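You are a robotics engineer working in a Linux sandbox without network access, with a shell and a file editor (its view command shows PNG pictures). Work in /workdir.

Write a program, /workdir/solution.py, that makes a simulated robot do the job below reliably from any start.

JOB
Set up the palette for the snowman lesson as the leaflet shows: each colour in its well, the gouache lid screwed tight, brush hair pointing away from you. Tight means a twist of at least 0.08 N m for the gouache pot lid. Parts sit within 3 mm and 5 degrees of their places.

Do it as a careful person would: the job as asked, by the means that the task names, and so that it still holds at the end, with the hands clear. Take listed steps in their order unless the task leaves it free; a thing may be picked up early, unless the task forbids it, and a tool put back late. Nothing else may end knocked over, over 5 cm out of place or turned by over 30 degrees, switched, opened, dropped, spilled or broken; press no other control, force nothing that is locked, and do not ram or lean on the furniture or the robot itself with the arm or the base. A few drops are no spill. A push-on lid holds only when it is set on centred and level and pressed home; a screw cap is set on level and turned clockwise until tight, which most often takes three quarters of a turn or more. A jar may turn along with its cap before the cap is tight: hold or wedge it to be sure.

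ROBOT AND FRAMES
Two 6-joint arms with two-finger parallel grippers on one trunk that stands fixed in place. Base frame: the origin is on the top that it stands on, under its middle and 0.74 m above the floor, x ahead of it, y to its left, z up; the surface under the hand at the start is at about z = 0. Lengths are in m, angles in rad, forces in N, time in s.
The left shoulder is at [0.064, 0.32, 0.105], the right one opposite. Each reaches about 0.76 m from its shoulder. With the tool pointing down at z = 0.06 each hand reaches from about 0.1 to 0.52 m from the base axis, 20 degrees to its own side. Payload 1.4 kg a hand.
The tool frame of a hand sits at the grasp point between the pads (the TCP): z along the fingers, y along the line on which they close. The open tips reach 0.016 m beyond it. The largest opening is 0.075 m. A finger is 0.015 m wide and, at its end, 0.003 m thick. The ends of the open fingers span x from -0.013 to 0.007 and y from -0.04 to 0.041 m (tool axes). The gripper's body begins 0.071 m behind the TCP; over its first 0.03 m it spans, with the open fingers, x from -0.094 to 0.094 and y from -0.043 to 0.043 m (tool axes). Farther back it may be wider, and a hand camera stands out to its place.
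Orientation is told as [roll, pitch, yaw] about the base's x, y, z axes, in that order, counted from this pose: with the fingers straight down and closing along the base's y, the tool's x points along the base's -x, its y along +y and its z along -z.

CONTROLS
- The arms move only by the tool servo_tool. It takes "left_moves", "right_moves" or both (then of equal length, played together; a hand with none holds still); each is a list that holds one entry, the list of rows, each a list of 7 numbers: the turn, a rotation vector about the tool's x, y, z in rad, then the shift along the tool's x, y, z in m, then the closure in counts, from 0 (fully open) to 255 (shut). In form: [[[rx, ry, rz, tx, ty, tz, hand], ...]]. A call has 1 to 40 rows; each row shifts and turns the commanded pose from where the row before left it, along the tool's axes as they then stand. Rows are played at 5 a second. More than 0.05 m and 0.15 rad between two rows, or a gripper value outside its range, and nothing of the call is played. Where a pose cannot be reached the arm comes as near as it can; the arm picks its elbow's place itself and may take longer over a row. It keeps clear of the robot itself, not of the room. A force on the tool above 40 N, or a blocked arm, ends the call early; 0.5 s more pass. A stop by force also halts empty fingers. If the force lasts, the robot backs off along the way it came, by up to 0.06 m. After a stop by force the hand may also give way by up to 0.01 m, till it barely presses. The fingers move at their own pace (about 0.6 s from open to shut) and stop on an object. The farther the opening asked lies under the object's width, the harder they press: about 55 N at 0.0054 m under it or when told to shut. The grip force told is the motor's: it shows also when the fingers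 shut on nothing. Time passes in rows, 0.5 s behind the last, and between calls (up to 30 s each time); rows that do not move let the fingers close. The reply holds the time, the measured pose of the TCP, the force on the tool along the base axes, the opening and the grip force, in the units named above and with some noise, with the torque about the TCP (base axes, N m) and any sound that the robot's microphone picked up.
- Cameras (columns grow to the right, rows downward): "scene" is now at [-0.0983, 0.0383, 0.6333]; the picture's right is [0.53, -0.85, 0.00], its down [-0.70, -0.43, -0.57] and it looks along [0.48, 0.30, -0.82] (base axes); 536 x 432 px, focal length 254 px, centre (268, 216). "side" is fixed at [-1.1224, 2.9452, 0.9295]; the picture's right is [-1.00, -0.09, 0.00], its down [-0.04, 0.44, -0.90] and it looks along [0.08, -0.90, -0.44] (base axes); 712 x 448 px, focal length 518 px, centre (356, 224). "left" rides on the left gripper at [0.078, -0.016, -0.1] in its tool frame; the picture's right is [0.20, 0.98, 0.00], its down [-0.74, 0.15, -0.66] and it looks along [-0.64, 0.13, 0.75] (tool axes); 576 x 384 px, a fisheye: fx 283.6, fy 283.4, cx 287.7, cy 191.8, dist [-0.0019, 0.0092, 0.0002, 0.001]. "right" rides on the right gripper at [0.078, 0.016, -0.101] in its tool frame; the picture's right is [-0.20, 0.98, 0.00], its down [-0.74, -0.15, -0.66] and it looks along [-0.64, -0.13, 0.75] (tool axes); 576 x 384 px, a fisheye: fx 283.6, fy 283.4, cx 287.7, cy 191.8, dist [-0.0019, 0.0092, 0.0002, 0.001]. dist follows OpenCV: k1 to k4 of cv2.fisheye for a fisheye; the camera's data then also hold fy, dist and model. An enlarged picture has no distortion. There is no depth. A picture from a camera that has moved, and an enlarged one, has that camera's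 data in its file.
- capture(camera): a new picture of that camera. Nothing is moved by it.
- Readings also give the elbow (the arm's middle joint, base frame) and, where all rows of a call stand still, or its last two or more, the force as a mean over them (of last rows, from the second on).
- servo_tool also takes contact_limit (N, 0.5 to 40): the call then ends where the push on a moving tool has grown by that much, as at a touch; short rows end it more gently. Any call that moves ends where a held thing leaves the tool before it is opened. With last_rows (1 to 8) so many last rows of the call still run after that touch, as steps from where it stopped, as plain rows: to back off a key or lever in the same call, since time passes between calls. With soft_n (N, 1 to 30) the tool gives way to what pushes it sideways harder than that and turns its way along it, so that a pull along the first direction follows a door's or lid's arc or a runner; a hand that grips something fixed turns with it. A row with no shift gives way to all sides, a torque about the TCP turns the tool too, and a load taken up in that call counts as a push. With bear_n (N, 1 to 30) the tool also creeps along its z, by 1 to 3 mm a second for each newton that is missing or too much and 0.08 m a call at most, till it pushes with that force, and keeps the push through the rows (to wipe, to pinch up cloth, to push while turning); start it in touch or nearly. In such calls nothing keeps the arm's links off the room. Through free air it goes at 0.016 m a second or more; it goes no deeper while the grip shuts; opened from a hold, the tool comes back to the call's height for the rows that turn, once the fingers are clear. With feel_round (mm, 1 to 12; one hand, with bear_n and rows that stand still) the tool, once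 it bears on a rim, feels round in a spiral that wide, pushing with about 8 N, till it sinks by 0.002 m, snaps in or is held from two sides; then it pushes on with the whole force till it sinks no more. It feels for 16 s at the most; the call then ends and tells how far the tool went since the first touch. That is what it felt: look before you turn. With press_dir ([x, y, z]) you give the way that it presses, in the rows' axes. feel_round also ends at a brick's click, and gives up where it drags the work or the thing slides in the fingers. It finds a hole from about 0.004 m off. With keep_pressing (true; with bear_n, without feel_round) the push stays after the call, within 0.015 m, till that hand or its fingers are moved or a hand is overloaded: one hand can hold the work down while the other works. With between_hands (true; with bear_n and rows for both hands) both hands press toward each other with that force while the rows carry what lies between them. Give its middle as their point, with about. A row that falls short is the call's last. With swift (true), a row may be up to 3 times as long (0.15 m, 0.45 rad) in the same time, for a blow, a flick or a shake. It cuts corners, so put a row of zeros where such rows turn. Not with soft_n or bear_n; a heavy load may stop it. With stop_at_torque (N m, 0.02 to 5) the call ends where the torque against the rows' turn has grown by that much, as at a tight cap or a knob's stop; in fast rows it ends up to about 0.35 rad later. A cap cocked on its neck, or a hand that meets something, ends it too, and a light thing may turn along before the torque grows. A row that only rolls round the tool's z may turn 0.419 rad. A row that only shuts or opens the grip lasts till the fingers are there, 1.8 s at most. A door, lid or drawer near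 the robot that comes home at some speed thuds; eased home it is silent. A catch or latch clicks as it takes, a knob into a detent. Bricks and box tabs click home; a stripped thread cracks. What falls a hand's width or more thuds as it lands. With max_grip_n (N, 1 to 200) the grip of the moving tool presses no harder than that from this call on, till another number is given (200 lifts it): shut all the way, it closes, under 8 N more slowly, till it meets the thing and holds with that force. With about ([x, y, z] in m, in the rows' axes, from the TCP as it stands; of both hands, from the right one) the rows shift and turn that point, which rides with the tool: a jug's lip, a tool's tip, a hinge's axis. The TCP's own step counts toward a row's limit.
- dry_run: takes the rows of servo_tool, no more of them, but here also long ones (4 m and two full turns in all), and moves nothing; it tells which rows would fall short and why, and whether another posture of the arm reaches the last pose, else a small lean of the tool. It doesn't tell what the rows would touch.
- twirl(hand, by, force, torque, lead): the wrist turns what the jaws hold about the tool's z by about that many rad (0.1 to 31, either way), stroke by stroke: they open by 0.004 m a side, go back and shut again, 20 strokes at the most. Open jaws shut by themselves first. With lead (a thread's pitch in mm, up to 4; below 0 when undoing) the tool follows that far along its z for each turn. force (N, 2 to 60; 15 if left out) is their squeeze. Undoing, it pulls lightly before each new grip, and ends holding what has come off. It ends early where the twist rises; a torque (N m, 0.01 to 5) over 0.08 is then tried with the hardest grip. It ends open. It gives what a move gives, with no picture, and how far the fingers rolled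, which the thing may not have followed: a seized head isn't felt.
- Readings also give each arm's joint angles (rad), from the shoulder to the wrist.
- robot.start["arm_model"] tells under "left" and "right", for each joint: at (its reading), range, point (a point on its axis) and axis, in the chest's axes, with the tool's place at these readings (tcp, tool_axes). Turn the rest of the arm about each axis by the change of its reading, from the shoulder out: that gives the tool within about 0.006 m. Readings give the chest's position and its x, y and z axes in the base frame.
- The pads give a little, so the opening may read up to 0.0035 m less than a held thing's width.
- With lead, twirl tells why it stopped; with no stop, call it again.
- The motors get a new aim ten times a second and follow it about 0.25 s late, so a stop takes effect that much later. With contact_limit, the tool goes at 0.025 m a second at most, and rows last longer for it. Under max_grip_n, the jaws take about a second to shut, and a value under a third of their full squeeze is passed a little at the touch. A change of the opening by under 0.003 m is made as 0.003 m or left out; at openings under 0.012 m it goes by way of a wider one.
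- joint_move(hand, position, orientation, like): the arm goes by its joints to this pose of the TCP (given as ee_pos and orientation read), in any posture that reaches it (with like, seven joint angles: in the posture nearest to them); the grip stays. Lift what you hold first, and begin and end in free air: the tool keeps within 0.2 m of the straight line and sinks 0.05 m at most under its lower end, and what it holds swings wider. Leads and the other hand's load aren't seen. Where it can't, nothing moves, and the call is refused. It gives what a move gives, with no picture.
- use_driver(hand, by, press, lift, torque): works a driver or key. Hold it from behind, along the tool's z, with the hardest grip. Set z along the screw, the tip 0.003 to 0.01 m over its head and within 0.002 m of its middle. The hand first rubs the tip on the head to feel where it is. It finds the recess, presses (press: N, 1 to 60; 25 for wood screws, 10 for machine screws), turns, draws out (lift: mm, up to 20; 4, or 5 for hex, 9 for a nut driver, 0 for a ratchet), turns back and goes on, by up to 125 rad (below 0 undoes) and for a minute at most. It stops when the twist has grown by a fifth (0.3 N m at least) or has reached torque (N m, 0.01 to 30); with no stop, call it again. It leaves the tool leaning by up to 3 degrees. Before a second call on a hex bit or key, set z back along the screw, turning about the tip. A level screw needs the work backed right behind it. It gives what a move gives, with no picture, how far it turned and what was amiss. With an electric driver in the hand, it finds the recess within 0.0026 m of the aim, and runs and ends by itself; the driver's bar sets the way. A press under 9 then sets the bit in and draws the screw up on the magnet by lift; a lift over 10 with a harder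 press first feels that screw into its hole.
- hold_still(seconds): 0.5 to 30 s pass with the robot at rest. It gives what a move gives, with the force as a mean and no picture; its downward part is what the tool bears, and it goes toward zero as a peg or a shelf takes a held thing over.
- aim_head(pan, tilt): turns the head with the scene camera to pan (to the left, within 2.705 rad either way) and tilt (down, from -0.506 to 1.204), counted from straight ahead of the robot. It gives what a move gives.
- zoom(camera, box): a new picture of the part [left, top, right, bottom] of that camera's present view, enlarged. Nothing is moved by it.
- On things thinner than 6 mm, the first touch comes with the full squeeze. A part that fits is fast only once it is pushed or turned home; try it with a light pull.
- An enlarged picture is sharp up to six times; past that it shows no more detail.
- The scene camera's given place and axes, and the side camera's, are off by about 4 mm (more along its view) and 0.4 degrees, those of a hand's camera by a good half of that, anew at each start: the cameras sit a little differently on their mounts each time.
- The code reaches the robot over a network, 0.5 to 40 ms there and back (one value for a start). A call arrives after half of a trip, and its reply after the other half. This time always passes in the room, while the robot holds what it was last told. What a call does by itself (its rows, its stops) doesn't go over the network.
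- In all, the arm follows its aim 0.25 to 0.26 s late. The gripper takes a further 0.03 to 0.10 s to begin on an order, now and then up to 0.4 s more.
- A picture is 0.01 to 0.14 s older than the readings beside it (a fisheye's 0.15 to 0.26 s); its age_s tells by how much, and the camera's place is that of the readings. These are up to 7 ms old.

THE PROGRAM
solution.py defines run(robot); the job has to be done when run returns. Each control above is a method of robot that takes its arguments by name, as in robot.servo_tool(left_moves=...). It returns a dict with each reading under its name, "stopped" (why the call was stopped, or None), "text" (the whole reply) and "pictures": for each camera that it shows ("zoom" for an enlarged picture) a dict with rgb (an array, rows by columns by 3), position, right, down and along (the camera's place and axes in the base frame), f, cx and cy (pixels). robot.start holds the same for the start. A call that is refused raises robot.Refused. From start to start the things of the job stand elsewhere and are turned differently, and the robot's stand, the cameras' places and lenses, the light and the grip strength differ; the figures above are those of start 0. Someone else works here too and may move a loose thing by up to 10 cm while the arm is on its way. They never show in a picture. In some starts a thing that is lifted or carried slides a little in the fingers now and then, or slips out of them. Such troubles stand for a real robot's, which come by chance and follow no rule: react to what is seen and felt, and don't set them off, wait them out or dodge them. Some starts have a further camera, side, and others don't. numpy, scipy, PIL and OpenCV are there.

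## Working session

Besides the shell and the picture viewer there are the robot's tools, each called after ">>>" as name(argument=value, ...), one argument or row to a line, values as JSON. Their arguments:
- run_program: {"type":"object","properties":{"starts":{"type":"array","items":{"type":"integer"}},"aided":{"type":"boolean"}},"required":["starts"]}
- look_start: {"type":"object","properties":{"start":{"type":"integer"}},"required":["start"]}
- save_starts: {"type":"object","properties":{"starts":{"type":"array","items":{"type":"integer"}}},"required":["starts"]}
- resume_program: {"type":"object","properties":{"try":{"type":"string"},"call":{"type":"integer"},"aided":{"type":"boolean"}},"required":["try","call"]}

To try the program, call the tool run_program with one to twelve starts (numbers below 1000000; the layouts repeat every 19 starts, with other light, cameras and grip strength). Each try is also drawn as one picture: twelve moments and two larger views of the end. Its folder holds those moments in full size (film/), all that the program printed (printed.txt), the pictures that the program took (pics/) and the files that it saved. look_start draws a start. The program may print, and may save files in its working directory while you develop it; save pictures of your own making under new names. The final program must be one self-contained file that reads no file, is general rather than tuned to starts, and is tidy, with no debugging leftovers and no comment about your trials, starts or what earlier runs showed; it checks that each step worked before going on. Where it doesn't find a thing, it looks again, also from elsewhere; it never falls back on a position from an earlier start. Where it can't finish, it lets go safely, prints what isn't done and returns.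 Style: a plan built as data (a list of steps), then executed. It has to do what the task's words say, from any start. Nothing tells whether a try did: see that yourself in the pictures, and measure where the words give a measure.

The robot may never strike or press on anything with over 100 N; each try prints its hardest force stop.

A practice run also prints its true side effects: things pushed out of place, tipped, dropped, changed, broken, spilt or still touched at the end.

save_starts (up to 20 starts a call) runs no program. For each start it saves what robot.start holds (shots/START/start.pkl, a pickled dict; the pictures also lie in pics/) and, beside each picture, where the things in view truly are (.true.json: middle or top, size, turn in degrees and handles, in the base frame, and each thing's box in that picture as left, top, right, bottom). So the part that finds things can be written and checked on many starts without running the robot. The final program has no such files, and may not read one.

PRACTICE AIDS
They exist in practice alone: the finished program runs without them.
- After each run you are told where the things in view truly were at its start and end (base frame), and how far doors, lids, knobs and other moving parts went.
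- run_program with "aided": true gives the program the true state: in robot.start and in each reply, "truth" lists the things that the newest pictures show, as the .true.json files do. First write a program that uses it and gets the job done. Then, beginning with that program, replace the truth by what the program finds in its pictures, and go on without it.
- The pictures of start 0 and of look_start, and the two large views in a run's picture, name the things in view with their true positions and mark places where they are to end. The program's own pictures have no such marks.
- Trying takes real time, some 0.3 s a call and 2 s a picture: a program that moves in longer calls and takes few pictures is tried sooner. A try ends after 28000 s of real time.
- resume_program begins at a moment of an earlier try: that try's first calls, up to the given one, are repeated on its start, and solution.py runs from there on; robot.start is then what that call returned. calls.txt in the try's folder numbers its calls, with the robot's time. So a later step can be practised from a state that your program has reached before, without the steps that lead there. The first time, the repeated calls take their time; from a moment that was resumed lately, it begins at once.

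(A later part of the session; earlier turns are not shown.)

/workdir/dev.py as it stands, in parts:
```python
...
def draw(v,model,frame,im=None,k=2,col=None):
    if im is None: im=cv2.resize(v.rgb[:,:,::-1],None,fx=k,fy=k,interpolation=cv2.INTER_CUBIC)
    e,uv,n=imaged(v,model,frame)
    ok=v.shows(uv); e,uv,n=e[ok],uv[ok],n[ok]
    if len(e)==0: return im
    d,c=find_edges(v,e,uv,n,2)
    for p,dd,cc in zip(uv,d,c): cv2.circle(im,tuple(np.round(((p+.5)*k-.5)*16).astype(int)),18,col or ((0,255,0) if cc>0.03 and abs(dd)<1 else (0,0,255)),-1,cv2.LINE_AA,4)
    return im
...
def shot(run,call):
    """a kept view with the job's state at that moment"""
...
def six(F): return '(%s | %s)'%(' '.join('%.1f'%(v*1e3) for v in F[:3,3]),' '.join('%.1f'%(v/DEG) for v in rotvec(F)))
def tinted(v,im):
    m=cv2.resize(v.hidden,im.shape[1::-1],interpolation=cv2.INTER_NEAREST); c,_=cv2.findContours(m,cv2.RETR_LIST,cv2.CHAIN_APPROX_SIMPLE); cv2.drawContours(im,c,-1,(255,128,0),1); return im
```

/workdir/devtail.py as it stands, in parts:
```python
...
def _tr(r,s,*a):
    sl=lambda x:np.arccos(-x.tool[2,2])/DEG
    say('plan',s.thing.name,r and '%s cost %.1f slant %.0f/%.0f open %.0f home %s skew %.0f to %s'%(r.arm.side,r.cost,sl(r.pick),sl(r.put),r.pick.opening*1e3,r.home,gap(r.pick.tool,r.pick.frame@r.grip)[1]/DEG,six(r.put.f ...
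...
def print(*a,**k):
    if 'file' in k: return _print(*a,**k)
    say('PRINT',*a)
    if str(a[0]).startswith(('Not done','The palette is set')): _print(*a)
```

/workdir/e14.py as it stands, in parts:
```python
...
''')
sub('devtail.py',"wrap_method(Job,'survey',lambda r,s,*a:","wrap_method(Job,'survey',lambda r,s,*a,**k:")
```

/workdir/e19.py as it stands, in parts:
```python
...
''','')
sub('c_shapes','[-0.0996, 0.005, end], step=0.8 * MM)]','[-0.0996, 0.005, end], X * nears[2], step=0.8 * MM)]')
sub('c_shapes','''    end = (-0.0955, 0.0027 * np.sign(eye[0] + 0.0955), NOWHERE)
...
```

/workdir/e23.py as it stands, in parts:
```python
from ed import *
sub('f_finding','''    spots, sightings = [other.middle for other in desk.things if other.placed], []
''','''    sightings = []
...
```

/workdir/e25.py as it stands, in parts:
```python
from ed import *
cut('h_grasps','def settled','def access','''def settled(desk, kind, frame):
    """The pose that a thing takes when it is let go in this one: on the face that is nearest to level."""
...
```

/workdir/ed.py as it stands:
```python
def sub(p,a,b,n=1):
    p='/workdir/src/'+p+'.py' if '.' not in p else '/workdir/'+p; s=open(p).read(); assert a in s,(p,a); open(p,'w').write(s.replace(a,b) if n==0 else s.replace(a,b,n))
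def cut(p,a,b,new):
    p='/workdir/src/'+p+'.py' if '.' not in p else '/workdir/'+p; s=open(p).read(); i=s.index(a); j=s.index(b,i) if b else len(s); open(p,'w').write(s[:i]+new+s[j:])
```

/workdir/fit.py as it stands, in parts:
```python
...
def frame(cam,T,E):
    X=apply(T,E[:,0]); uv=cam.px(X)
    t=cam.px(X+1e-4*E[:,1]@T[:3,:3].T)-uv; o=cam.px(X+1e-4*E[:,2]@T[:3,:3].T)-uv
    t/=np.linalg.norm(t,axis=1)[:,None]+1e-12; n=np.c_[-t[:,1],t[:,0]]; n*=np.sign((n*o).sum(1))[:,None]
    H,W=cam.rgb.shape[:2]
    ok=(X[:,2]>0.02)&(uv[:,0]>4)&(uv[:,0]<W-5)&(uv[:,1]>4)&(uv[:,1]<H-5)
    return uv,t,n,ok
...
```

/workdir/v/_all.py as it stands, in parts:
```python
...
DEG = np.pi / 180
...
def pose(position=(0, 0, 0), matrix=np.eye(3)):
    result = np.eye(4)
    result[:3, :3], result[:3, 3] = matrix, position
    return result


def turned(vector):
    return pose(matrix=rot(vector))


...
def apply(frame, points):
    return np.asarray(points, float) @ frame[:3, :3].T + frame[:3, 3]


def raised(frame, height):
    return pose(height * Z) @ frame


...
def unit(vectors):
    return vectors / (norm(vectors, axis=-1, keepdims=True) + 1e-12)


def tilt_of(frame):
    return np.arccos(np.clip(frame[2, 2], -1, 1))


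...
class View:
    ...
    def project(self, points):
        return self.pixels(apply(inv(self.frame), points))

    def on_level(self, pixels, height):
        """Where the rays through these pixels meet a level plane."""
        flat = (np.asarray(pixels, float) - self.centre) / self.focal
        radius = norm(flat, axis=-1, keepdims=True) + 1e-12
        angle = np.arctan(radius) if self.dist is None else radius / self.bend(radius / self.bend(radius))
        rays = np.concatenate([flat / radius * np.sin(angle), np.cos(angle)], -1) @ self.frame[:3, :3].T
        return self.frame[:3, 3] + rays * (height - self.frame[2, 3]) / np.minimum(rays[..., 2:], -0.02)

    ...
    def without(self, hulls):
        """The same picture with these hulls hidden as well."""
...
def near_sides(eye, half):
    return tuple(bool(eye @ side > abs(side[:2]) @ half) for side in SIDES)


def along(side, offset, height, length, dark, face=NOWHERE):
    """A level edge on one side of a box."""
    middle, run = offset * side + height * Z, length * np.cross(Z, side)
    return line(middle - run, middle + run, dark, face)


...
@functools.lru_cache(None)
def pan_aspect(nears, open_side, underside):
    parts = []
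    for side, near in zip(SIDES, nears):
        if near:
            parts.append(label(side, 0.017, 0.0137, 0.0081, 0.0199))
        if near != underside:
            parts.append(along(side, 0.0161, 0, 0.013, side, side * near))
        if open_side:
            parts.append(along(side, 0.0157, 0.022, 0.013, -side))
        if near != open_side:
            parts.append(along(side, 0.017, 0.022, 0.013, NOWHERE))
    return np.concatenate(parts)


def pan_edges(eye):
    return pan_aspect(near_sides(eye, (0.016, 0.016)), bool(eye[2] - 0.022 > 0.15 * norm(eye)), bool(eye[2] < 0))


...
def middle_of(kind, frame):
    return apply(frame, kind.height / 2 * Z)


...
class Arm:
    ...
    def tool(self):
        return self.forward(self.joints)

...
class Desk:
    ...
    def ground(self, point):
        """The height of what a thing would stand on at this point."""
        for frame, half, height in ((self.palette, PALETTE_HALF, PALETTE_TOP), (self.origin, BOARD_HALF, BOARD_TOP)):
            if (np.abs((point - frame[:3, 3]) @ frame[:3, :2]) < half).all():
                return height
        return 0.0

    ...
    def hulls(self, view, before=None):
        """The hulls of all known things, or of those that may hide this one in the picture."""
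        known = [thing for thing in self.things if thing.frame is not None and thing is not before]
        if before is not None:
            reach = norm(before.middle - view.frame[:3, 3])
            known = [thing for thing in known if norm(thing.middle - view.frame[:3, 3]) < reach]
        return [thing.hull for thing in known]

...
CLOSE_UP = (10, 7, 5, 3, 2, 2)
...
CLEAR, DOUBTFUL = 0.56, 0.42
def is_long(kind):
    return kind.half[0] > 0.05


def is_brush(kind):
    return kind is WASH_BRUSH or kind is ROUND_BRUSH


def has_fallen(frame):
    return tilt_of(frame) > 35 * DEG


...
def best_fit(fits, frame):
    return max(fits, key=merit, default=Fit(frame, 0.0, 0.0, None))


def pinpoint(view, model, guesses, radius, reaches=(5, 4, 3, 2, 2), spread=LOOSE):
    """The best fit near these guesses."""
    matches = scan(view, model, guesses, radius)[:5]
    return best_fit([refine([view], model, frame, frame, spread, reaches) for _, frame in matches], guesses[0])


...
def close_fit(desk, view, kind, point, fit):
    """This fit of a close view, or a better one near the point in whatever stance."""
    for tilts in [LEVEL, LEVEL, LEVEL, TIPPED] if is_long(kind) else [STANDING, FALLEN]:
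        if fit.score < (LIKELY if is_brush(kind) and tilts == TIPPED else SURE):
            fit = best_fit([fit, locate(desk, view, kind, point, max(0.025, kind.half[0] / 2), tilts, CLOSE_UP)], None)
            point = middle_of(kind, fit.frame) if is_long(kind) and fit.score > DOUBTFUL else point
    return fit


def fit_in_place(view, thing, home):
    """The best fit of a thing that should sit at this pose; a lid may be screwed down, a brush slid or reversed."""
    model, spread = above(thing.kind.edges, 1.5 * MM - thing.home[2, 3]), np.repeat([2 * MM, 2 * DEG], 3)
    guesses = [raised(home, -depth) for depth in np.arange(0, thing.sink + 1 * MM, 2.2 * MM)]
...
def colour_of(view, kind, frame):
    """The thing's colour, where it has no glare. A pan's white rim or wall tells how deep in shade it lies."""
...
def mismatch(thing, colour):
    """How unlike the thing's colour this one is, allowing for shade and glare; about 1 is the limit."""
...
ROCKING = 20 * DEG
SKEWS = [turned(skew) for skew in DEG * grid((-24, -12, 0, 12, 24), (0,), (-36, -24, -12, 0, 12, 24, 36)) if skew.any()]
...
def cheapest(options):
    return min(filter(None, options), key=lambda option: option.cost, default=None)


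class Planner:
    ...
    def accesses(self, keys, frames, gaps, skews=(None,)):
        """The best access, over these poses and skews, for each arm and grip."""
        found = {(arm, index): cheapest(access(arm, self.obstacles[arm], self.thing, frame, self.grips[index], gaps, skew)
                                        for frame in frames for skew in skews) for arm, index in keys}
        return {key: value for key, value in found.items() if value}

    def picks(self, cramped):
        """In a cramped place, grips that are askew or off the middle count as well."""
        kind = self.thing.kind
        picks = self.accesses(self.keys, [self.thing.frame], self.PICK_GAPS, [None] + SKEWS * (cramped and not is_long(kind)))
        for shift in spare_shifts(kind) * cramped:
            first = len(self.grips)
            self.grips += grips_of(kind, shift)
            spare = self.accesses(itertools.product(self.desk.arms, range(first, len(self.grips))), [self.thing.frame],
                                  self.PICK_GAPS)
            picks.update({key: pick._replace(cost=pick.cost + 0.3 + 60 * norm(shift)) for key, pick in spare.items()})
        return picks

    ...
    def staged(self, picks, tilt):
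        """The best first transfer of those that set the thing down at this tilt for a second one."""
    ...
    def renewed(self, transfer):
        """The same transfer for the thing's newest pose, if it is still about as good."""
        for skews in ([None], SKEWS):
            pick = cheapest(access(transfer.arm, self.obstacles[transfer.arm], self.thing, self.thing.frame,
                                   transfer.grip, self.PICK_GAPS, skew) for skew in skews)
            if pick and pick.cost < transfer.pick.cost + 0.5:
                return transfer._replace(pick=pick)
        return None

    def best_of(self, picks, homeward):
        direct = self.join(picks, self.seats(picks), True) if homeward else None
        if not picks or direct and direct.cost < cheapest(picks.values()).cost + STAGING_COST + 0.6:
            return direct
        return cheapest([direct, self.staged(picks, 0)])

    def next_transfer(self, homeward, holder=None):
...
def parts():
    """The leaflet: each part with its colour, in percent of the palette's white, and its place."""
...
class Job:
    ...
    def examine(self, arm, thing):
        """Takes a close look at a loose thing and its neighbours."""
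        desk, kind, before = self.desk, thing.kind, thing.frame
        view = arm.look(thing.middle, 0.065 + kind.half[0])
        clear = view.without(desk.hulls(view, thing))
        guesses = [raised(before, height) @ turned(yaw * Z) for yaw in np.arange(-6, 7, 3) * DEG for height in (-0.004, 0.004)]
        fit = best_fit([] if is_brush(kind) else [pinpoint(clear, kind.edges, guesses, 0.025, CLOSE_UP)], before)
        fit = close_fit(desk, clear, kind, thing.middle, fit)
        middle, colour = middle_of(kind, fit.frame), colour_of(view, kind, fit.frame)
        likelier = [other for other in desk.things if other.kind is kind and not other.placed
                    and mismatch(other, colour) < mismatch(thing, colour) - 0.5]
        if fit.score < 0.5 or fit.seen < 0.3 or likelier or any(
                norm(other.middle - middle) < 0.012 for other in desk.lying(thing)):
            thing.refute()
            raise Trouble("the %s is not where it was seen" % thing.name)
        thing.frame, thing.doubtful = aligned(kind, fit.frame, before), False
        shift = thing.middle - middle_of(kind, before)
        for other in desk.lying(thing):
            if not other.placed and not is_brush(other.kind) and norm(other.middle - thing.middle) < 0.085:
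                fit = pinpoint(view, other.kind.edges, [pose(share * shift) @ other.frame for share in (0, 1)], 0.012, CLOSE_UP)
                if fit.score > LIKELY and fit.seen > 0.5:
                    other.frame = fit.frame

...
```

View /workdir/runs/022_start8/film.png

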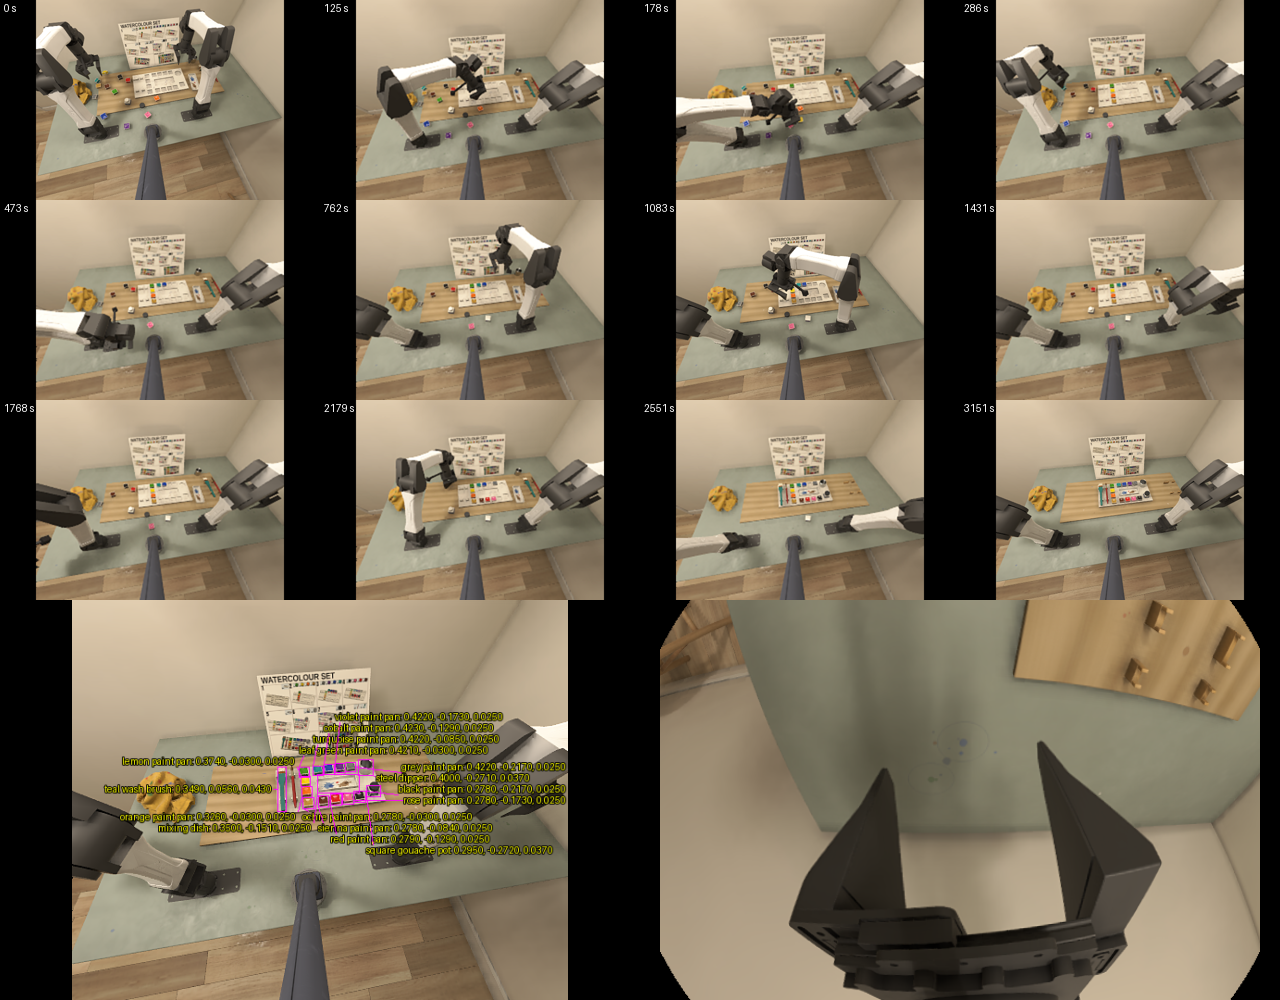

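```bash
cd /workdir && export OMP_NUM_THREADS=1 && awk -F'[][ ]' '$2>=1077' runs/022_start8/trace.txt | grep -v "head palette\|^\[[0-9 s]*\] STEP\|PRINT\|learn\|palette 0" | cut -c1-200; cat t54.py
```

```text
[1077 2558s 3610] surveyed; missing [] doubtful ['violet pan'] tilted [('violet pan', 174)]
[1077 2558s 3623] plan violet pan right cost 8.7 slant 18/50 open 50 home False skew 0 to (107.5 -23.9 23.5 | 34.9 130.4 91.3)
[1080 2595s 3652] examine violet pan moved [-3.9  2.   6.8] 2.1 deg tilt 173.0 z 29.9 score 0.88 ERR [-3.7  1.4  8. ]
[1083 2600s 3656]    miss [-0.3 -0.7 -0.3] [-0.3 -0.   0.1] F [0.0, 0.2, 0.7]  
[1085 2604s 3659] picked violet pan w 33.6 16.4
[1087 2608s 3667] load 0.53/0.80 change (tool axes) [ 1.8 -0.8  2.3] [  1.9 -25.6   1.7] y -1.6 w 33.6 TRUE rel home [-320.  129.   45.] yaw -25.0 tilt 114
[1089 2613s 3674]    miss [ 0.5 -0.4  1.3] [-0.1 -0.1 -0.2] F [-0.9, 0.6, 0.0]  TRUE rel home [-311.  149.   -4.] yaw -24.0 tilt 139
[1090 2614s 3675]    miss [ 0.2 -0.8 15.8] [ 0.  -0.2 -0.2] F [0.3, 1.5, 0.7] STOP TRUE rel home [-311.  149.   -4.] yaw -24.0 tilt 139
[1093 2618s 3686] plan violet pan left cost 5.2 slant 47/40 open 51 home False skew 43 to (142.6 15.1 0.0 | 0.0 0.0 -30.0)
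[1096 2635s 3702] examine violet pan moved [ 4.1 -3.3 -6.2] 90.2 deg tilt 179.8 z 21.8 score 0.92 ERR [  3.4  -5.1 -10.2]
[1096 2635s 3716] plan violet pan right cost 8.8 slant 20/50 open 50 home False skew 0 to (107.5 -23.9 23.5 | -56.8 98.4 39.8)
[1099 2659s 3737] examine violet pan moved [-3.4  7.1  9.2] 0.7 deg tilt 179.2 z 31.0 score 0.99 ERR [ 0.  2. -1.]
[1102 2664s 3741]    miss [1.4 0.9 1.2] [-0.   0.  -0.1] F [0.8, -0.5, 1.4]  
[1104 2668s 3746] picked violet pan w 33.4 15.7
[1106 2674s 3755] load 0.86/0.82 change (tool axes) [-3.6 -1.6 13.7] [ -0.9 -24.7   0.2] y -1.4 w 33.4 TRUE rel home [-320.  130.   45.] yaw 60.0 tilt 111
[1108 2679s 3762]    miss [0.4 0.2 0.3] [ 0.1  0.1 -0. ] F [-0.9, 0.3, 0.3]  TRUE rel home [-315.  142.    3.] yaw 60.0 tilt 135
[1109 2681s 3764]    miss [ 1.  -0.9  7.5] [ 0.3 -0.1 -0.1] F [0.3, 0.6, -0.4] STOP TRUE rel home [-314.  141.   -5.] yaw 60.0 tilt 136
[1112 2685s 3774] plan violet pan left cost 5.2 slant 47/40 open 51 home False skew 43 to (142.6 15.1 0.0 | -0.0 -0.0 -120.0)
[1115 2702s 3794] examine violet pan moved [ 2.1 -3.  -6.2] 90.2 deg tilt 179.8 z 21.8 score 0.87 ERR [ 1.1 -3.8 -0.2]
[1115 2702s 3808] plan violet pan right cost 8.8 slant 20/50 open 50 home False skew 0 to (107.5 -23.9 23.5 | -107.1 28.7 -20.1)
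[1118 2727s 3831] examine violet pan moved [-3.2  7.5  9.1] 0.6 deg tilt 179.4 z 31.0 score 0.99 ERR [-2.   3.7  9. ]
[1121 2732s 3835]    miss [0.3 0.  0.3] [-0.3  0.  -0.2] F [0.8, 0.9, 0.0]  
[1123 2735s 3840] picked violet pan w 33.4 15.7
[1125 2741s 3850] load 0.83/0.82 change (tool axes) [-3.  -1.4 12.8] [ -1.  -23.3   0.7] y -1.2 w 33.4 TRUE rel home [-319.  130.   45.] yaw 151.0 tilt 111
[1127 2746s 3856]    miss [ 0.2 -0.6  1.2] [ 0.2 -0.1 -0. ] F [0.6, 1.0, -0.4]  TRUE rel home [-314.  142.    3.] yaw 150.0 tilt 134
[1128 2748s 3860]    miss [-0.2 -1.1  7.9] [ 0.1 -0.2  0.1] F [0.0, -0.5, 1.8] STOP TRUE rel home [-314.  141.   -5.] yaw 150.0 tilt 134
[1131 2752s 3870] plan violet pan left cost 5.2 slant 47/40 open 51 home False skew 43 to (142.6 15.1 0.0 | 0.0 0.0 150.0)
[1134 2769s 3886] examine violet pan moved [ 3.6 -2.3 -6.2] 90.2 deg tilt 179.8 z 21.8 score 0.85 ERR [ 0.4 -4.3 -0.2]
[1134 2769s 3900] plan violet pan right cost 8.8 slant 20/50 open 50 home False skew 0 to (107.5 -23.9 23.5 | -108.6 -62.7 -76.0)
[1137 2794s 3926] examine violet pan moved [-2.4  7.7  9.2] 0.9 deg tilt 179.1 z 31.0 score 0.99 ERR [-2.   3.5  9. ]
[1140 2798s 3931]    miss [ 0.5  0.4 -0.1] [ 0.1 -0.1  0. ] F [0.6, 0.3, 0.8]  
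[1142 2802s 3936] picked violet pan w 33.4 16.1
[1144 2808s 3946] load 0.84/0.82 change (tool axes) [-3.  -1.8 14. ] [ -1.3 -24.8   0.5] y -1.5 w 33.4 TRUE rel home [-319.  130.   44.] yaw -120.0 tilt 111
[1146 2813s 3952]    miss [-0.4 -0.1  1.4] [-0.  -0.2 -0.2] F [-0.2, -0.5, 0.5]  TRUE rel home [-316.  141.    4.] yaw -120.0 tilt 136
[1147 2815s 3955]    miss [-0.3 -0.6  7.3] [-0.  -0.2 -0.2] F [0.5, 1.3, -0.4] STOP TRUE rel home [-316.  141.   -5.] yaw -120.0 tilt 136
[1150 2819s 3964] plan violet pan left cost 5.2 slant 47/40 open 51 home False skew 43 to (142.6 15.1 0.0 | 0.0 0.0 60.0)
[1153 2836s 3982] examine violet pan moved [ 1.5 -3.7 -6.1] 90.1 deg tilt 179.8 z 21.9 score 0.85 ERR [ 1.2 -4.3 -0.1]
[1153 2836s 3997] plan violet pan right cost 8.8 slant 20/50 open 50 home False skew 0 to (107.5 -23.9 23.5 | 34.9 130.4 91.3)
[1156 2860s 4024] examine violet pan moved [-3.2  7.5  9.3] 0.7 deg tilt 179.2 z 31.2 score 0.99 ERR [-2.   3.2  9.2]
[1159 2865s 4029]    miss [ 0.  -1.3  1.6] [-0.   0.1  0.2] F [0.0, -0.3, 0.3]  
[1161 2869s 4035] picked violet pan w 33.4 17.7
[1162 2874s 4044]    STOPPED stopped in row 19 (right hand): the held thing left the tool; the commanded pose is now the measured one
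[1162 2874s 4044]    TEXT ['heard: thud']
[1162 2874s 4044] TROUBLE in travel : the right arm was stopped on its way: stopped in row 19 (right hand): the held thing left the tool; the commanded pose is now the measured one
[1201 2923s 4143] surveyed; missing [] doubtful ['violet pan'] tilted [('violet pan', 175)]
[1201 2923s 4157] plan violet pan left cost 8.7 slant 16/50 open 50 home False skew 0 to (112.7 -4.6 23.5 | 110.0 0.0 0.0)
[1204 2965s 4195] examine violet pan moved [-4.1  0.9  4.3] 4.9 deg tilt 178.9 z 34.5 score 0.97 ERR [-2.9  2.4  3.5]
[1207 2970s 4201]    miss [-0.7  0.4  0.2] [ 0.  -0.1 -0.3] F [0.3, -0.7, 0.6]  
[1209 2973s 4206] picked violet pan w 33.6 16.0
[1211 2978s 4215] load 0.45/0.55 change (tool axes) [-0.7  0.3  0.3] [-0.6 -2.  -0.7] y 0.6 w 33.6 TRUE rel home [-312.  173.   49.] yaw -89.0 tilt 111
[1213 2982s 4221]    miss [-0.7 -0.2  0.4] [0.1 0.1 0.1] F [0.3, -0.5, -0.1]  TRUE rel home [-313.  148.    1.] yaw -91.0 tilt 112
[1214 2985s 4226]    miss [ 1.3 -8.   9. ] [-2.3 -0.2  0. ] F [-0.3, -0.4, -0.9] STOP TRUE rel home [-312.  139.   -5.] yaw -92.0 tilt 110
[1217 2989s 4235] plan violet pan right cost 5.1 slant 47/40 open 51 home False skew 43 to (112.7 -15.0 0.0 | -0.0 -0.0 -120.0)
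[1220 3006s 4252] examine violet pan moved [-1.3 11.4  1.4] 1.8 deg tilt 90.8 z 18.6 score 0.68 ERR [-0.   4.1  1.4]
[1223 3012s 4259]    miss [ 1.2 -0.3  0.4] [ 0.2 -0.3 -0.1] F [0.0, 0.0, 0.6]  
[1224 3015s 4262] TROUBLE in grasp : the fingers did not close on the violet pan
[1226 3019s 4272] plan violet pan right cost 7.2 slant 47/40 open 60 home False skew 43 to (112.7 -15.0 0.0 | -0.0 -0.0 -120.0)
[1228 3026s 4280] examine violet pan moved [13.2 11.4 -0.1] 39.0 deg tilt 90.1 z 18.3 score 0.67 ERR [0.2 3.4 1.3]
[1230 3030s 4286] examine violet pan moved [-0.3  0.8  0.1] 1.2 deg tilt 90.8 z 18.5 score 0.69 ERR [-0.1  4.2  1.4]
[1233 3036s 4293]    miss [ 0.2 -0.2  1.3] [0.1 0.2 0.3] F [0.2, -1.1, 0.1]  
[1234 3039s 4298] TROUBLE in grasp : the fingers did not close on the violet pan
[1249 3053s 4327] surveyed; missing [] doubtful [] tilted [('violet pan', 91)]
[1250 3053s 4342] plan violet pan right cost 3.6 slant 41/50 open 50 home False skew 0 to (262.1 135.6 9.0 | 0.0 0.0 90.0)
[1253 3079s 4361] examine violet pan moved [ 2.9 17.4 -3.7] 39.9 deg tilt 92.4 z 15.1 score 0.74 ERR [-2.1  4.5 -2.3]
[1253 3079s 4370] plan violet pan right cost 3.9 slant 22/50 open 50 home False skew 0 to (139.4 -16.7 5.8 | 12.1 20.9 118.6)
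[1255 3091s 4380] examine violet pan moved [-1.  -2.7  1.6] 2.2 deg tilt 90.7 z 16.4 score 0.89 ERR [-3.1  1.9 -0.8]
[1258 3095s 4384]    miss [ 1.1 -1.1  0.1] [-0.1 -0.1  0.4] F [-0.1, -1.1, 0.7]  
[1260 3099s 4390] picked violet pan w 33.6 15.8
[1262 3103s 4399] load 0.51/0.71 change (tool axes) [ 0.4 -0.5 -0.4] [0.9 1.7 0.9] y -0.7 w 33.6 TRUE rel home [-305.  131.   46.] yaw -152.0 tilt 20
[1264 3108s 4405]    miss [ 0.1 -0.6  0.5] [-0.2  0.1 -0. ] F [0.6, 0.6, -0.1]  TRUE rel home [-282.  144.   -2.] yaw -150.0 tilt 19
[1265 3110s 4409]    miss [2.4 1.5 7.3] [ 0.9 -0.4 -0.5] F [0.2, -0.7, -1.2] STOP TRUE rel home [-280.  147.  -10.] yaw -151.0 tilt 18
[1268 3114s 4413] plan violet pan right cost 0.0 slant nan/0 open 50 home True skew 0 to (425.3 -161.7 14.0 | 0.0 0.0 -89.8)
[1270 3120s 4420] examine violet pan moved [2.5 0.1 1.3] 0.9 deg tilt 0.8 z 1.3 score 0.90 ERR [0.1 0.6 1.3]
[1273 3125s 4425]    miss [-0.1 -0.9  1.3] [0.1 0.  0.2] F [-0.1, 0.2, 0.5]  
[1275 3129s 4430] picked violet pan w 33.4 17.2
[1277 3136s 4441] load 0.90/0.69 change (tool axes) [ 0.2 -0.2  0.7] [ 0.7 -0.5  0.4] y 0.0 w 33.4 TRUE rel home [ 1. -1. 41.] yaw 0.0 tilt 1
[1280 3138s 4447]    miss [-0.2 -0.3  1.8] [-0.3  0.  -0.1] F [0.6, 1.2, -0.4]  TRUE rel home [ 0. -1. 17.] yaw 0.0 tilt 0
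[1281 3138s 4448] load 0.89/0.63 change (tool axes) [ 0.3  0.2 -0.4] [-0.1  0.2 -0.1] y 0.2 w 33.4 TRUE rel home [ 0. -1. 17.] yaw 0.0 tilt 0
[1282 3140s 4451]    miss [-0.7 -0.   0.1] [-0.2  0.1 -0. ] F [-0.3, -0.7, -0.8]  TRUE rel home [ 0. -1. 12.] yaw 0.0 tilt 0
[1283 3142s 4455]    miss [-0.  -0.2  1.2] [-0.1  0.  -0.1] F [1.0, 0.7, 3.7]  TRUE rel home [0. 0. 0.] yaw 0.0 tilt 0
[1287 3146s 4461] CONFIRMED violet pan 0.88 (-0.0 -0.7 0.9 | -0.5 -0.2 -0.1) TRUE rel home [0. 0. 0.] yaw 0.0 tilt 0
[1287 3146s 4461] CHECKPOINT put the violet pan in its place
[1289 3151s 4465] END
from h import *
ims=[]
for a in sys.argv[1:]:
    run,c=a.split(':'); c=int(c); v,job=shot(run,c); f=glob.glob('runs/%s/views/%04d_*'%(run,c))[0]; arm=job.arms['right' in f]; arm.look=lambda *a:v
    t=arm.load
    try: job.inspect_load(arm)
    except Trouble: t.frame=arm.tool@arm.hold
    ims.append(cv2.resize(tinted(v,draw(v,t.kind.edges,t.frame)),(500,500)))
cv2.imwrite('v/a.png',np.concatenate(ims,1))
```

```bash
cd /workdir && export OMP_NUM_THREADS=1 && sleep 2 && cat > t75.py <<'EOF'
"""examine replay with picture: t75 run:call:name ..."""
from h import *
ims=[]
for a in sys.argv[1:]:
    run,c,name=a.split(':'); v,job=shot(run,int(c)); t=job.things[name]; desk=job.desk; kind=t.kind; before=t.frame
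    clear=v.without(desk.hulls(v,t))
    guesses=[raised(before,h)@turned(y*Z) for y in np.arange(-6,7,3)*DEG for h in(-.004,.004)]
    f1=best_fit([] if is_brush(kind) else [pinpoint(clear,kind.edges,guesses,0.025,CLOSE_UP)],before)
    f=close_fit(desk,clear,kind,t.middle,f1); col=colour_of(v,kind,f.frame)
    print(a,'%.2f/%.2f'%(f1.score,f1.seen),six(f1.frame),'->','%.2f/%.2f'%(f.score,f.seen),six(f.frame),col.round(2),[(o.name,round(float(mismatch(o,col)),1)) for o in desk.things if o.kind is kind and not o.placed],unit(apply(inv(f.frame),v.frame[:3,3])).round(2))
    ims.append(cv2.resize(tinted(clear,draw(clear,kind.edges,f.frame)),(600,600)))
cv2.imwrite('v/a.png',np.hstack(ims))
EOF
python t75.py "022_start8:463:violet pan" "022_start8:591:violet pan" "022_start8:692:grey pan"
```

```text
022_start8:463:violet pan 0.54/1.00 (143.0 -93.7 27.7 | 142.2 109.6 -0.4) -> 0.99/1.00 (144.0 -95.7 21.5 | -142.6 -109.6 2.4) [0.94 0.93 0.95] [('violet pan', 2.3), ('grey pan', 1.1), ('sienna pan', 2.7), ('red pan', 2.4), ('rose pan', 2.1), ('black pan', 2.9)] [ 0.16 -0.15 -0.98]
022_start8:591:violet pan 0.82/1.00 (144.0 -96.0 20.5 | -142.3 -109.3 3.0) -> 0.82/1.00 (144.0 -96.0 20.5 | -142.3 -109.3 3.0) [0.93 0.91 0.93] [('violet pan', 2.3), ('grey pan', 1.1), ('sienna pan', 2.6), ('red pan', 2.4), ('rose pan', 2.1), ('black pan', 2.9)] [ 0.17 -0.16 -0.97]
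022_start8:692:grey pan 0.29/1.00 (512.6 -201.4 42.5 | 60.2 -85.8 -61.4) -> 0.63/1.00 (465.4 -188.6 35.7 | 18.4 18.0 86.1) [0.71 0.28 0.26] [('violet pan', 5.1), ('grey pan', 6.2), ('sienna pan', 1.4), ('red pan', 0.8), ('rose pan', 2.3), ('black pan', 6.4)] [ 0.16  0.99 -0.05]
```

View /workdir/v/a.png

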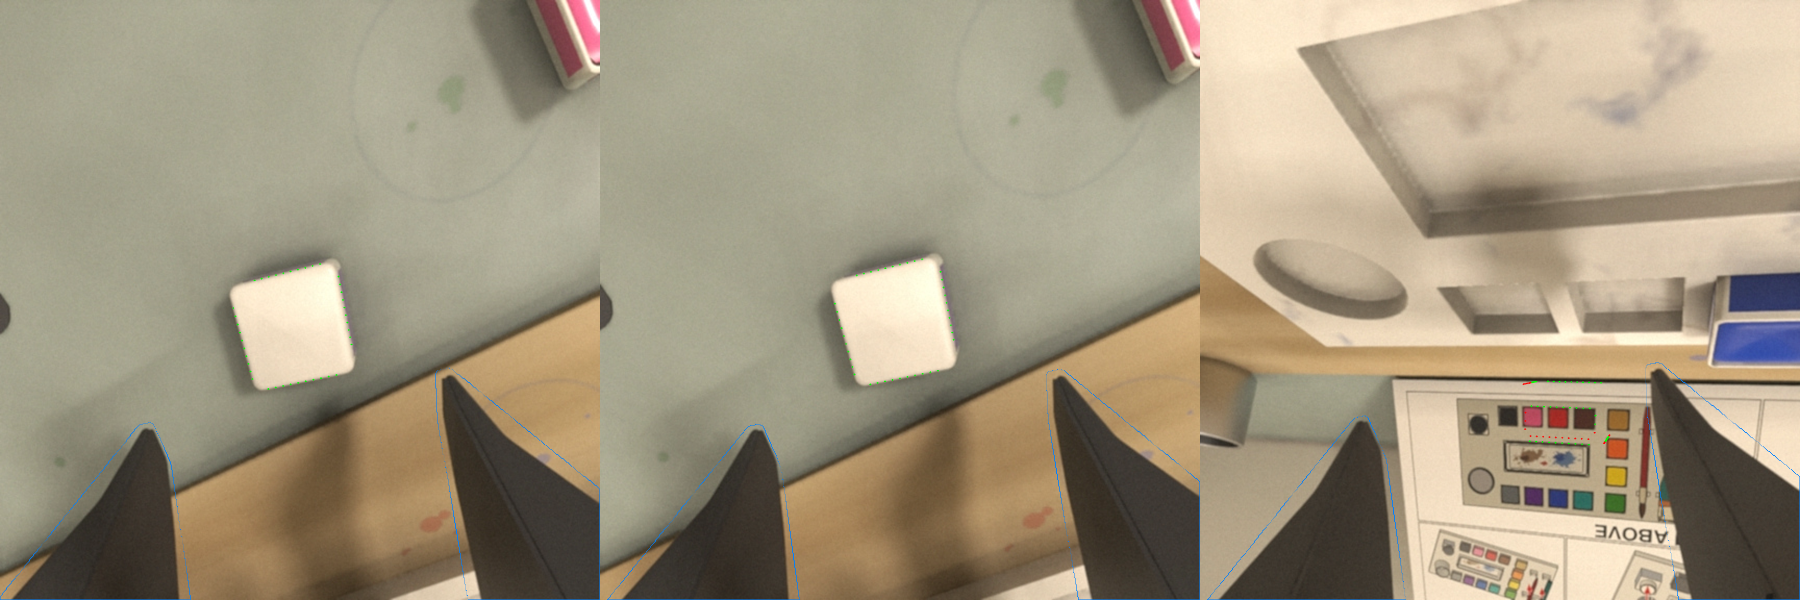

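```bash
cd /workdir && export OMP_NUM_THREADS=1 && python t54.py 022_start8:1106 022_start8:1211 022_start8:1262 && cp v/a.png v/b.png && python t75.py "022_start8:1099:violet pan" "022_start8:1220:violet pan" "022_start8:1253:violet pan" && python -c "
import cv2,numpy as np
a=cv2.imread('v/a.png');b=cv2.imread('v/b.png');b=cv2.resize(b,a.shape[1::-1]);cv2.imwrite('v/a.png',np.vstack([a,b]))"
```

```text
022_start8:1099:violet pan 0.99/1.00 (113.8 -11.8 31.0 | -39.8 -175.1 1.2) -> 0.99/1.00 (113.8 -11.8 31.0 | -39.8 -175.1 1.2) [0.99 0.99 1.  ] [('violet pan', 2.3)] [ 0.07  0.03 -1.  ]
022_start8:1220:violet pan 0.68/1.00 (112.6 -1.3 18.8 | 90.9 -1.2 -1.0) -> 0.68/1.00 (113.0 -0.9 18.6 | 90.8 -1.2 -1.1) [0.44 0.3  0.59] [('violet pan', 0.7)] [-0.56  0.32  0.76]
022_start8:1253:violet pan 0.24/1.00 (120.3 30.8 18.4 | 88.8 27.2 34.9) -> 0.74/1.00 (117.7 19.9 15.1 | 77.4 61.2 60.6) [0.48 0.25 0.71] [('violet pan', 0.1)] [-0.19  0.94  0.27]
```

View /workdir/v/a.png

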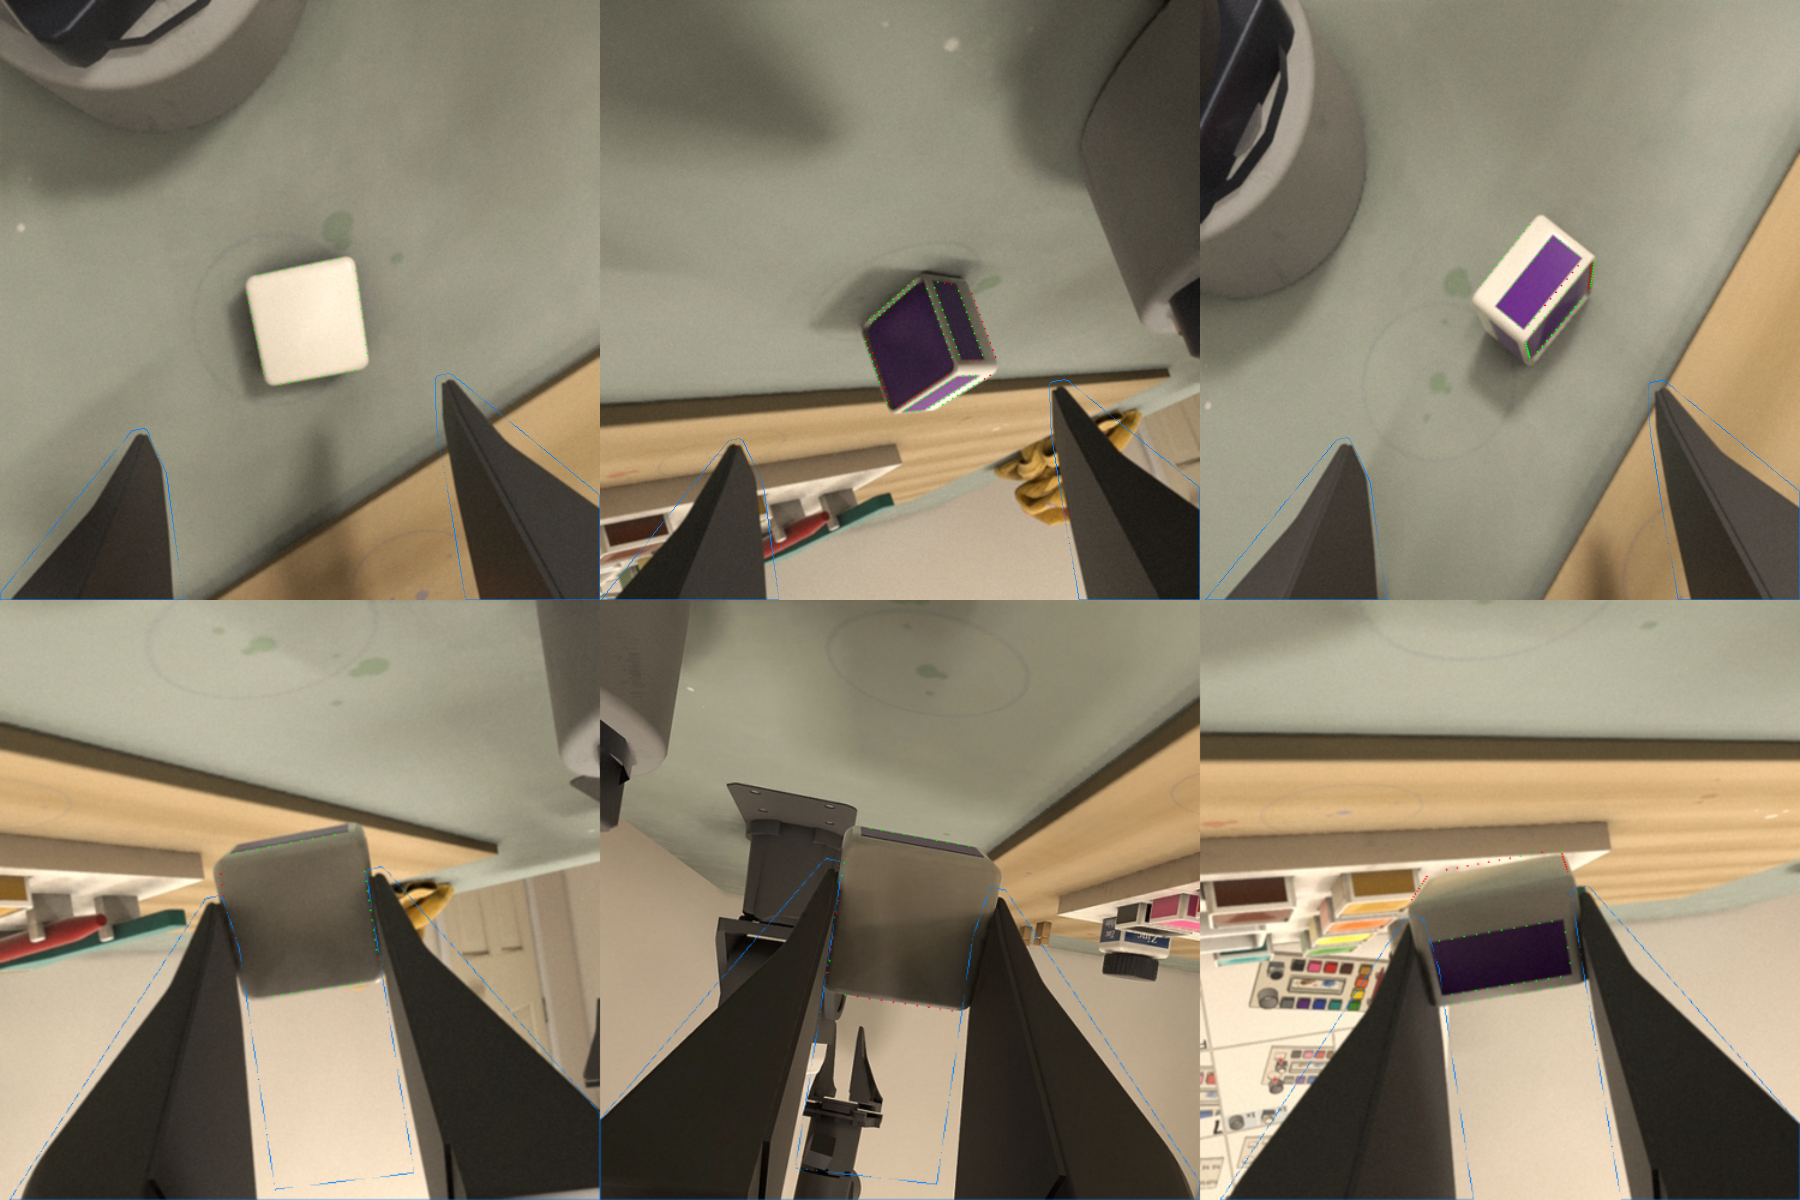

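```bash
cd /workdir && export OMP_NUM_THREADS=1 && cat > e26.py <<'EOF'
from ed import *
sub('c_shapes','def pan_aspect(nears, open_side, underside):','def pan_aspect(nears, open_side, underside, lit):')
sub('c_shapes','''            parts.append(along(side, 0.0161, 0, 0.013, side, side * near))
''','''            parts.append(along(side, 0.0166 if underside else 0.0161, 0, 0.013, side * lit, side * near))
''')
sub('c_shapes','''    return pan_aspect(near_sides(eye, (0.016, 0.016)), bool(eye[2] - 0.022 > 0.15 * norm(eye)), bool(eye[2] < 0))
''','''    return pan_aspect(near_sides(eye, (0.016, 0.016)), bool(eye[2] - 0.022 > 0.15 * norm(eye)), bool(eye[2] < 0),
                      bool(eye[2] > 0.022 or norm(eye) > 0.25))
''')
sub('i_job','''        likelier = [other for other in desk.things if other.kind is kind and not other.placed
''','''        likelier = [other for other in desk.things if other.kind is kind and not other.placed and not has_fallen(fit.frame)
''')
sub('f_finding','''            point = middle_of(kind, fit.frame) if is_long(kind) and fit.score > DOUBTFUL else point
    return fit
''','''            point = middle_of(kind, fit.frame) if is_long(kind) and fit.score > DOUBTFUL else point
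    if tilt_of(fit.frame) > 170 * DEG:  # a plain underside tells little of its distance
        middle = middle_of(kind, fit.frame)
        on_ground = view.on_level(view.project(middle), desk.ground(middle) + kind.height / 2)
        fit = fit._replace(frame=pose(on_ground - middle) @ fit.frame)
    return fit
''')
sub('h_grasps','''        picks = self.accesses(self.keys, [self.thing.frame], self.PICK_GAPS, [None] + SKEWS * (cramped and not is_long(kind)))
''','''        skews = [None] + SKEWS * (cramped and not is_long(kind) and not has_fallen(self.thing.frame))
        picks = self.accesses(self.keys, [self.thing.frame], self.PICK_GAPS, skews)
''')
sub('h_grasps','''        return cheapest([direct, self.staged(picks, 0)])
''','''        tilts = [0] + [ROCKING] * has_fallen(self.thing.frame)
        return cheapest([direct] + [self.staged(picks, tilt) for tilt in tilts])
''')
sub('h_grasps','''        for skews in ([None], SKEWS):
''','''        for skews in [[None]] + [SKEWS] * (not has_fallen(self.thing.frame)):
''')
sub('devtail.py','np.arccos(-x.tool[2,2])/DEG','np.arccos(np.clip(-x.tool[2,2],-1,1))/DEG')
EOF
python e26.py; python t75.py "022_start8:1099:violet pan" "022_start8:463:violet pan" "022_start8:1080:violet pan" "022_start8:1204:violet pan" "022_start8:1253:violet pan"; cat t53.py; python t54.py 022_start8:1106 022_start8:1211 022_start8:1262
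```

```text
022_start8:1099:violet pan 1.00/1.00 (114.1 -12.2 25.8 | -39.8 -174.9 0.5) -> 1.00/1.00 (114.2 -12.5 22.0 | -39.8 -174.9 0.5) [1.17 1.16 1.17] [('violet pan', 2.5)] [ 0.08  0.04 -1.  ]
022_start8:463:violet pan 0.92/1.00 (143.0 -93.3 25.5 | 137.9 106.1 -4.5) -> 0.92/1.00 (143.2 -94.0 21.9 | 137.9 106.1 -4.5) [1.19 1.17 1.18] [('violet pan', 2.5), ('grey pan', 1.5), ('sienna pan', 3.0), ('red pan', 2.4), ('rose pan', 2.1), ('black pan', 3.4)] [ 0.07 -0.07 -0.99]
022_start8:1080:violet pan 0.93/1.00 (143.4 -93.2 25.2 | 138.4 106.4 -4.8) -> 0.93/1.00 (143.6 -93.8 21.9 | 138.4 106.4 -4.8) [1.18 1.16 1.17] [('violet pan', 2.5)] [ 0.07 -0.08 -0.99]
022_start8:1204:violet pan 0.96/1.00 (189.8 73.9 27.5 | 123.9 128.3 -0.4) -> 0.96/1.00 (189.2 73.4 31.0 | 123.9 128.3 -0.4) [0.93 0.87 0.83] [('violet pan', 2.3)] [-0.16 -0.16 -0.98]
022_start8:1253:violet pan 0.24/1.00 (120.3 30.8 18.4 | 88.8 27.2 34.9) -> 0.74/1.00 (117.7 19.9 15.1 | 77.4 61.2 60.6) [0.48 0.25 0.71] [('violet pan', 0.1)] [-0.19  0.94  0.27]
from h import *
kindname=sys.argv[1]; 
for run in sys.argv[2:]:
  L=layout(run); H=None
  for f in sorted(glob.glob('runs/%s/views/*_zoom.pkl'%run)):
    c=int(os.path.basename(f)[:4]); st=pickle.load(open(f,'rb'))['state']
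    if not any(a['load']==kindname for a in st['arms']): H=None; continue
    v,job=shot(run,c); arm=job.arms['right' in f]; t=arm.load
    if t is None: continue
    if H is not None: arm.hold=H
    arm.look=lambda *a:v
    try: job.inspect_load(arm)
    except Trouble as e: print(run,c,e); continue
    H=arm.hold
    sc=refine([v],t.kind.edges,t.frame,t.frame,[1e-5]*6,(2,))
    P=job.palette_in([v],arm); x=job.truth.get(tname(t))
    e=(apply(inv(P.frame),t.middle)-(np.array(x['centre'])-[.35,.285+OFF[L],PALETTE_TOP]))*1e3 if x else 0
    print(run,c,'%.2f/%.2f'%(sc.score,sc.seen),'pal %.2f'%P.score,np.round(e,1),'tilt %.1f true %s'%(tilt_of(inv(P.frame)@t.frame)/DEG,x and x.get('tilt')),six(arm.hold))
```

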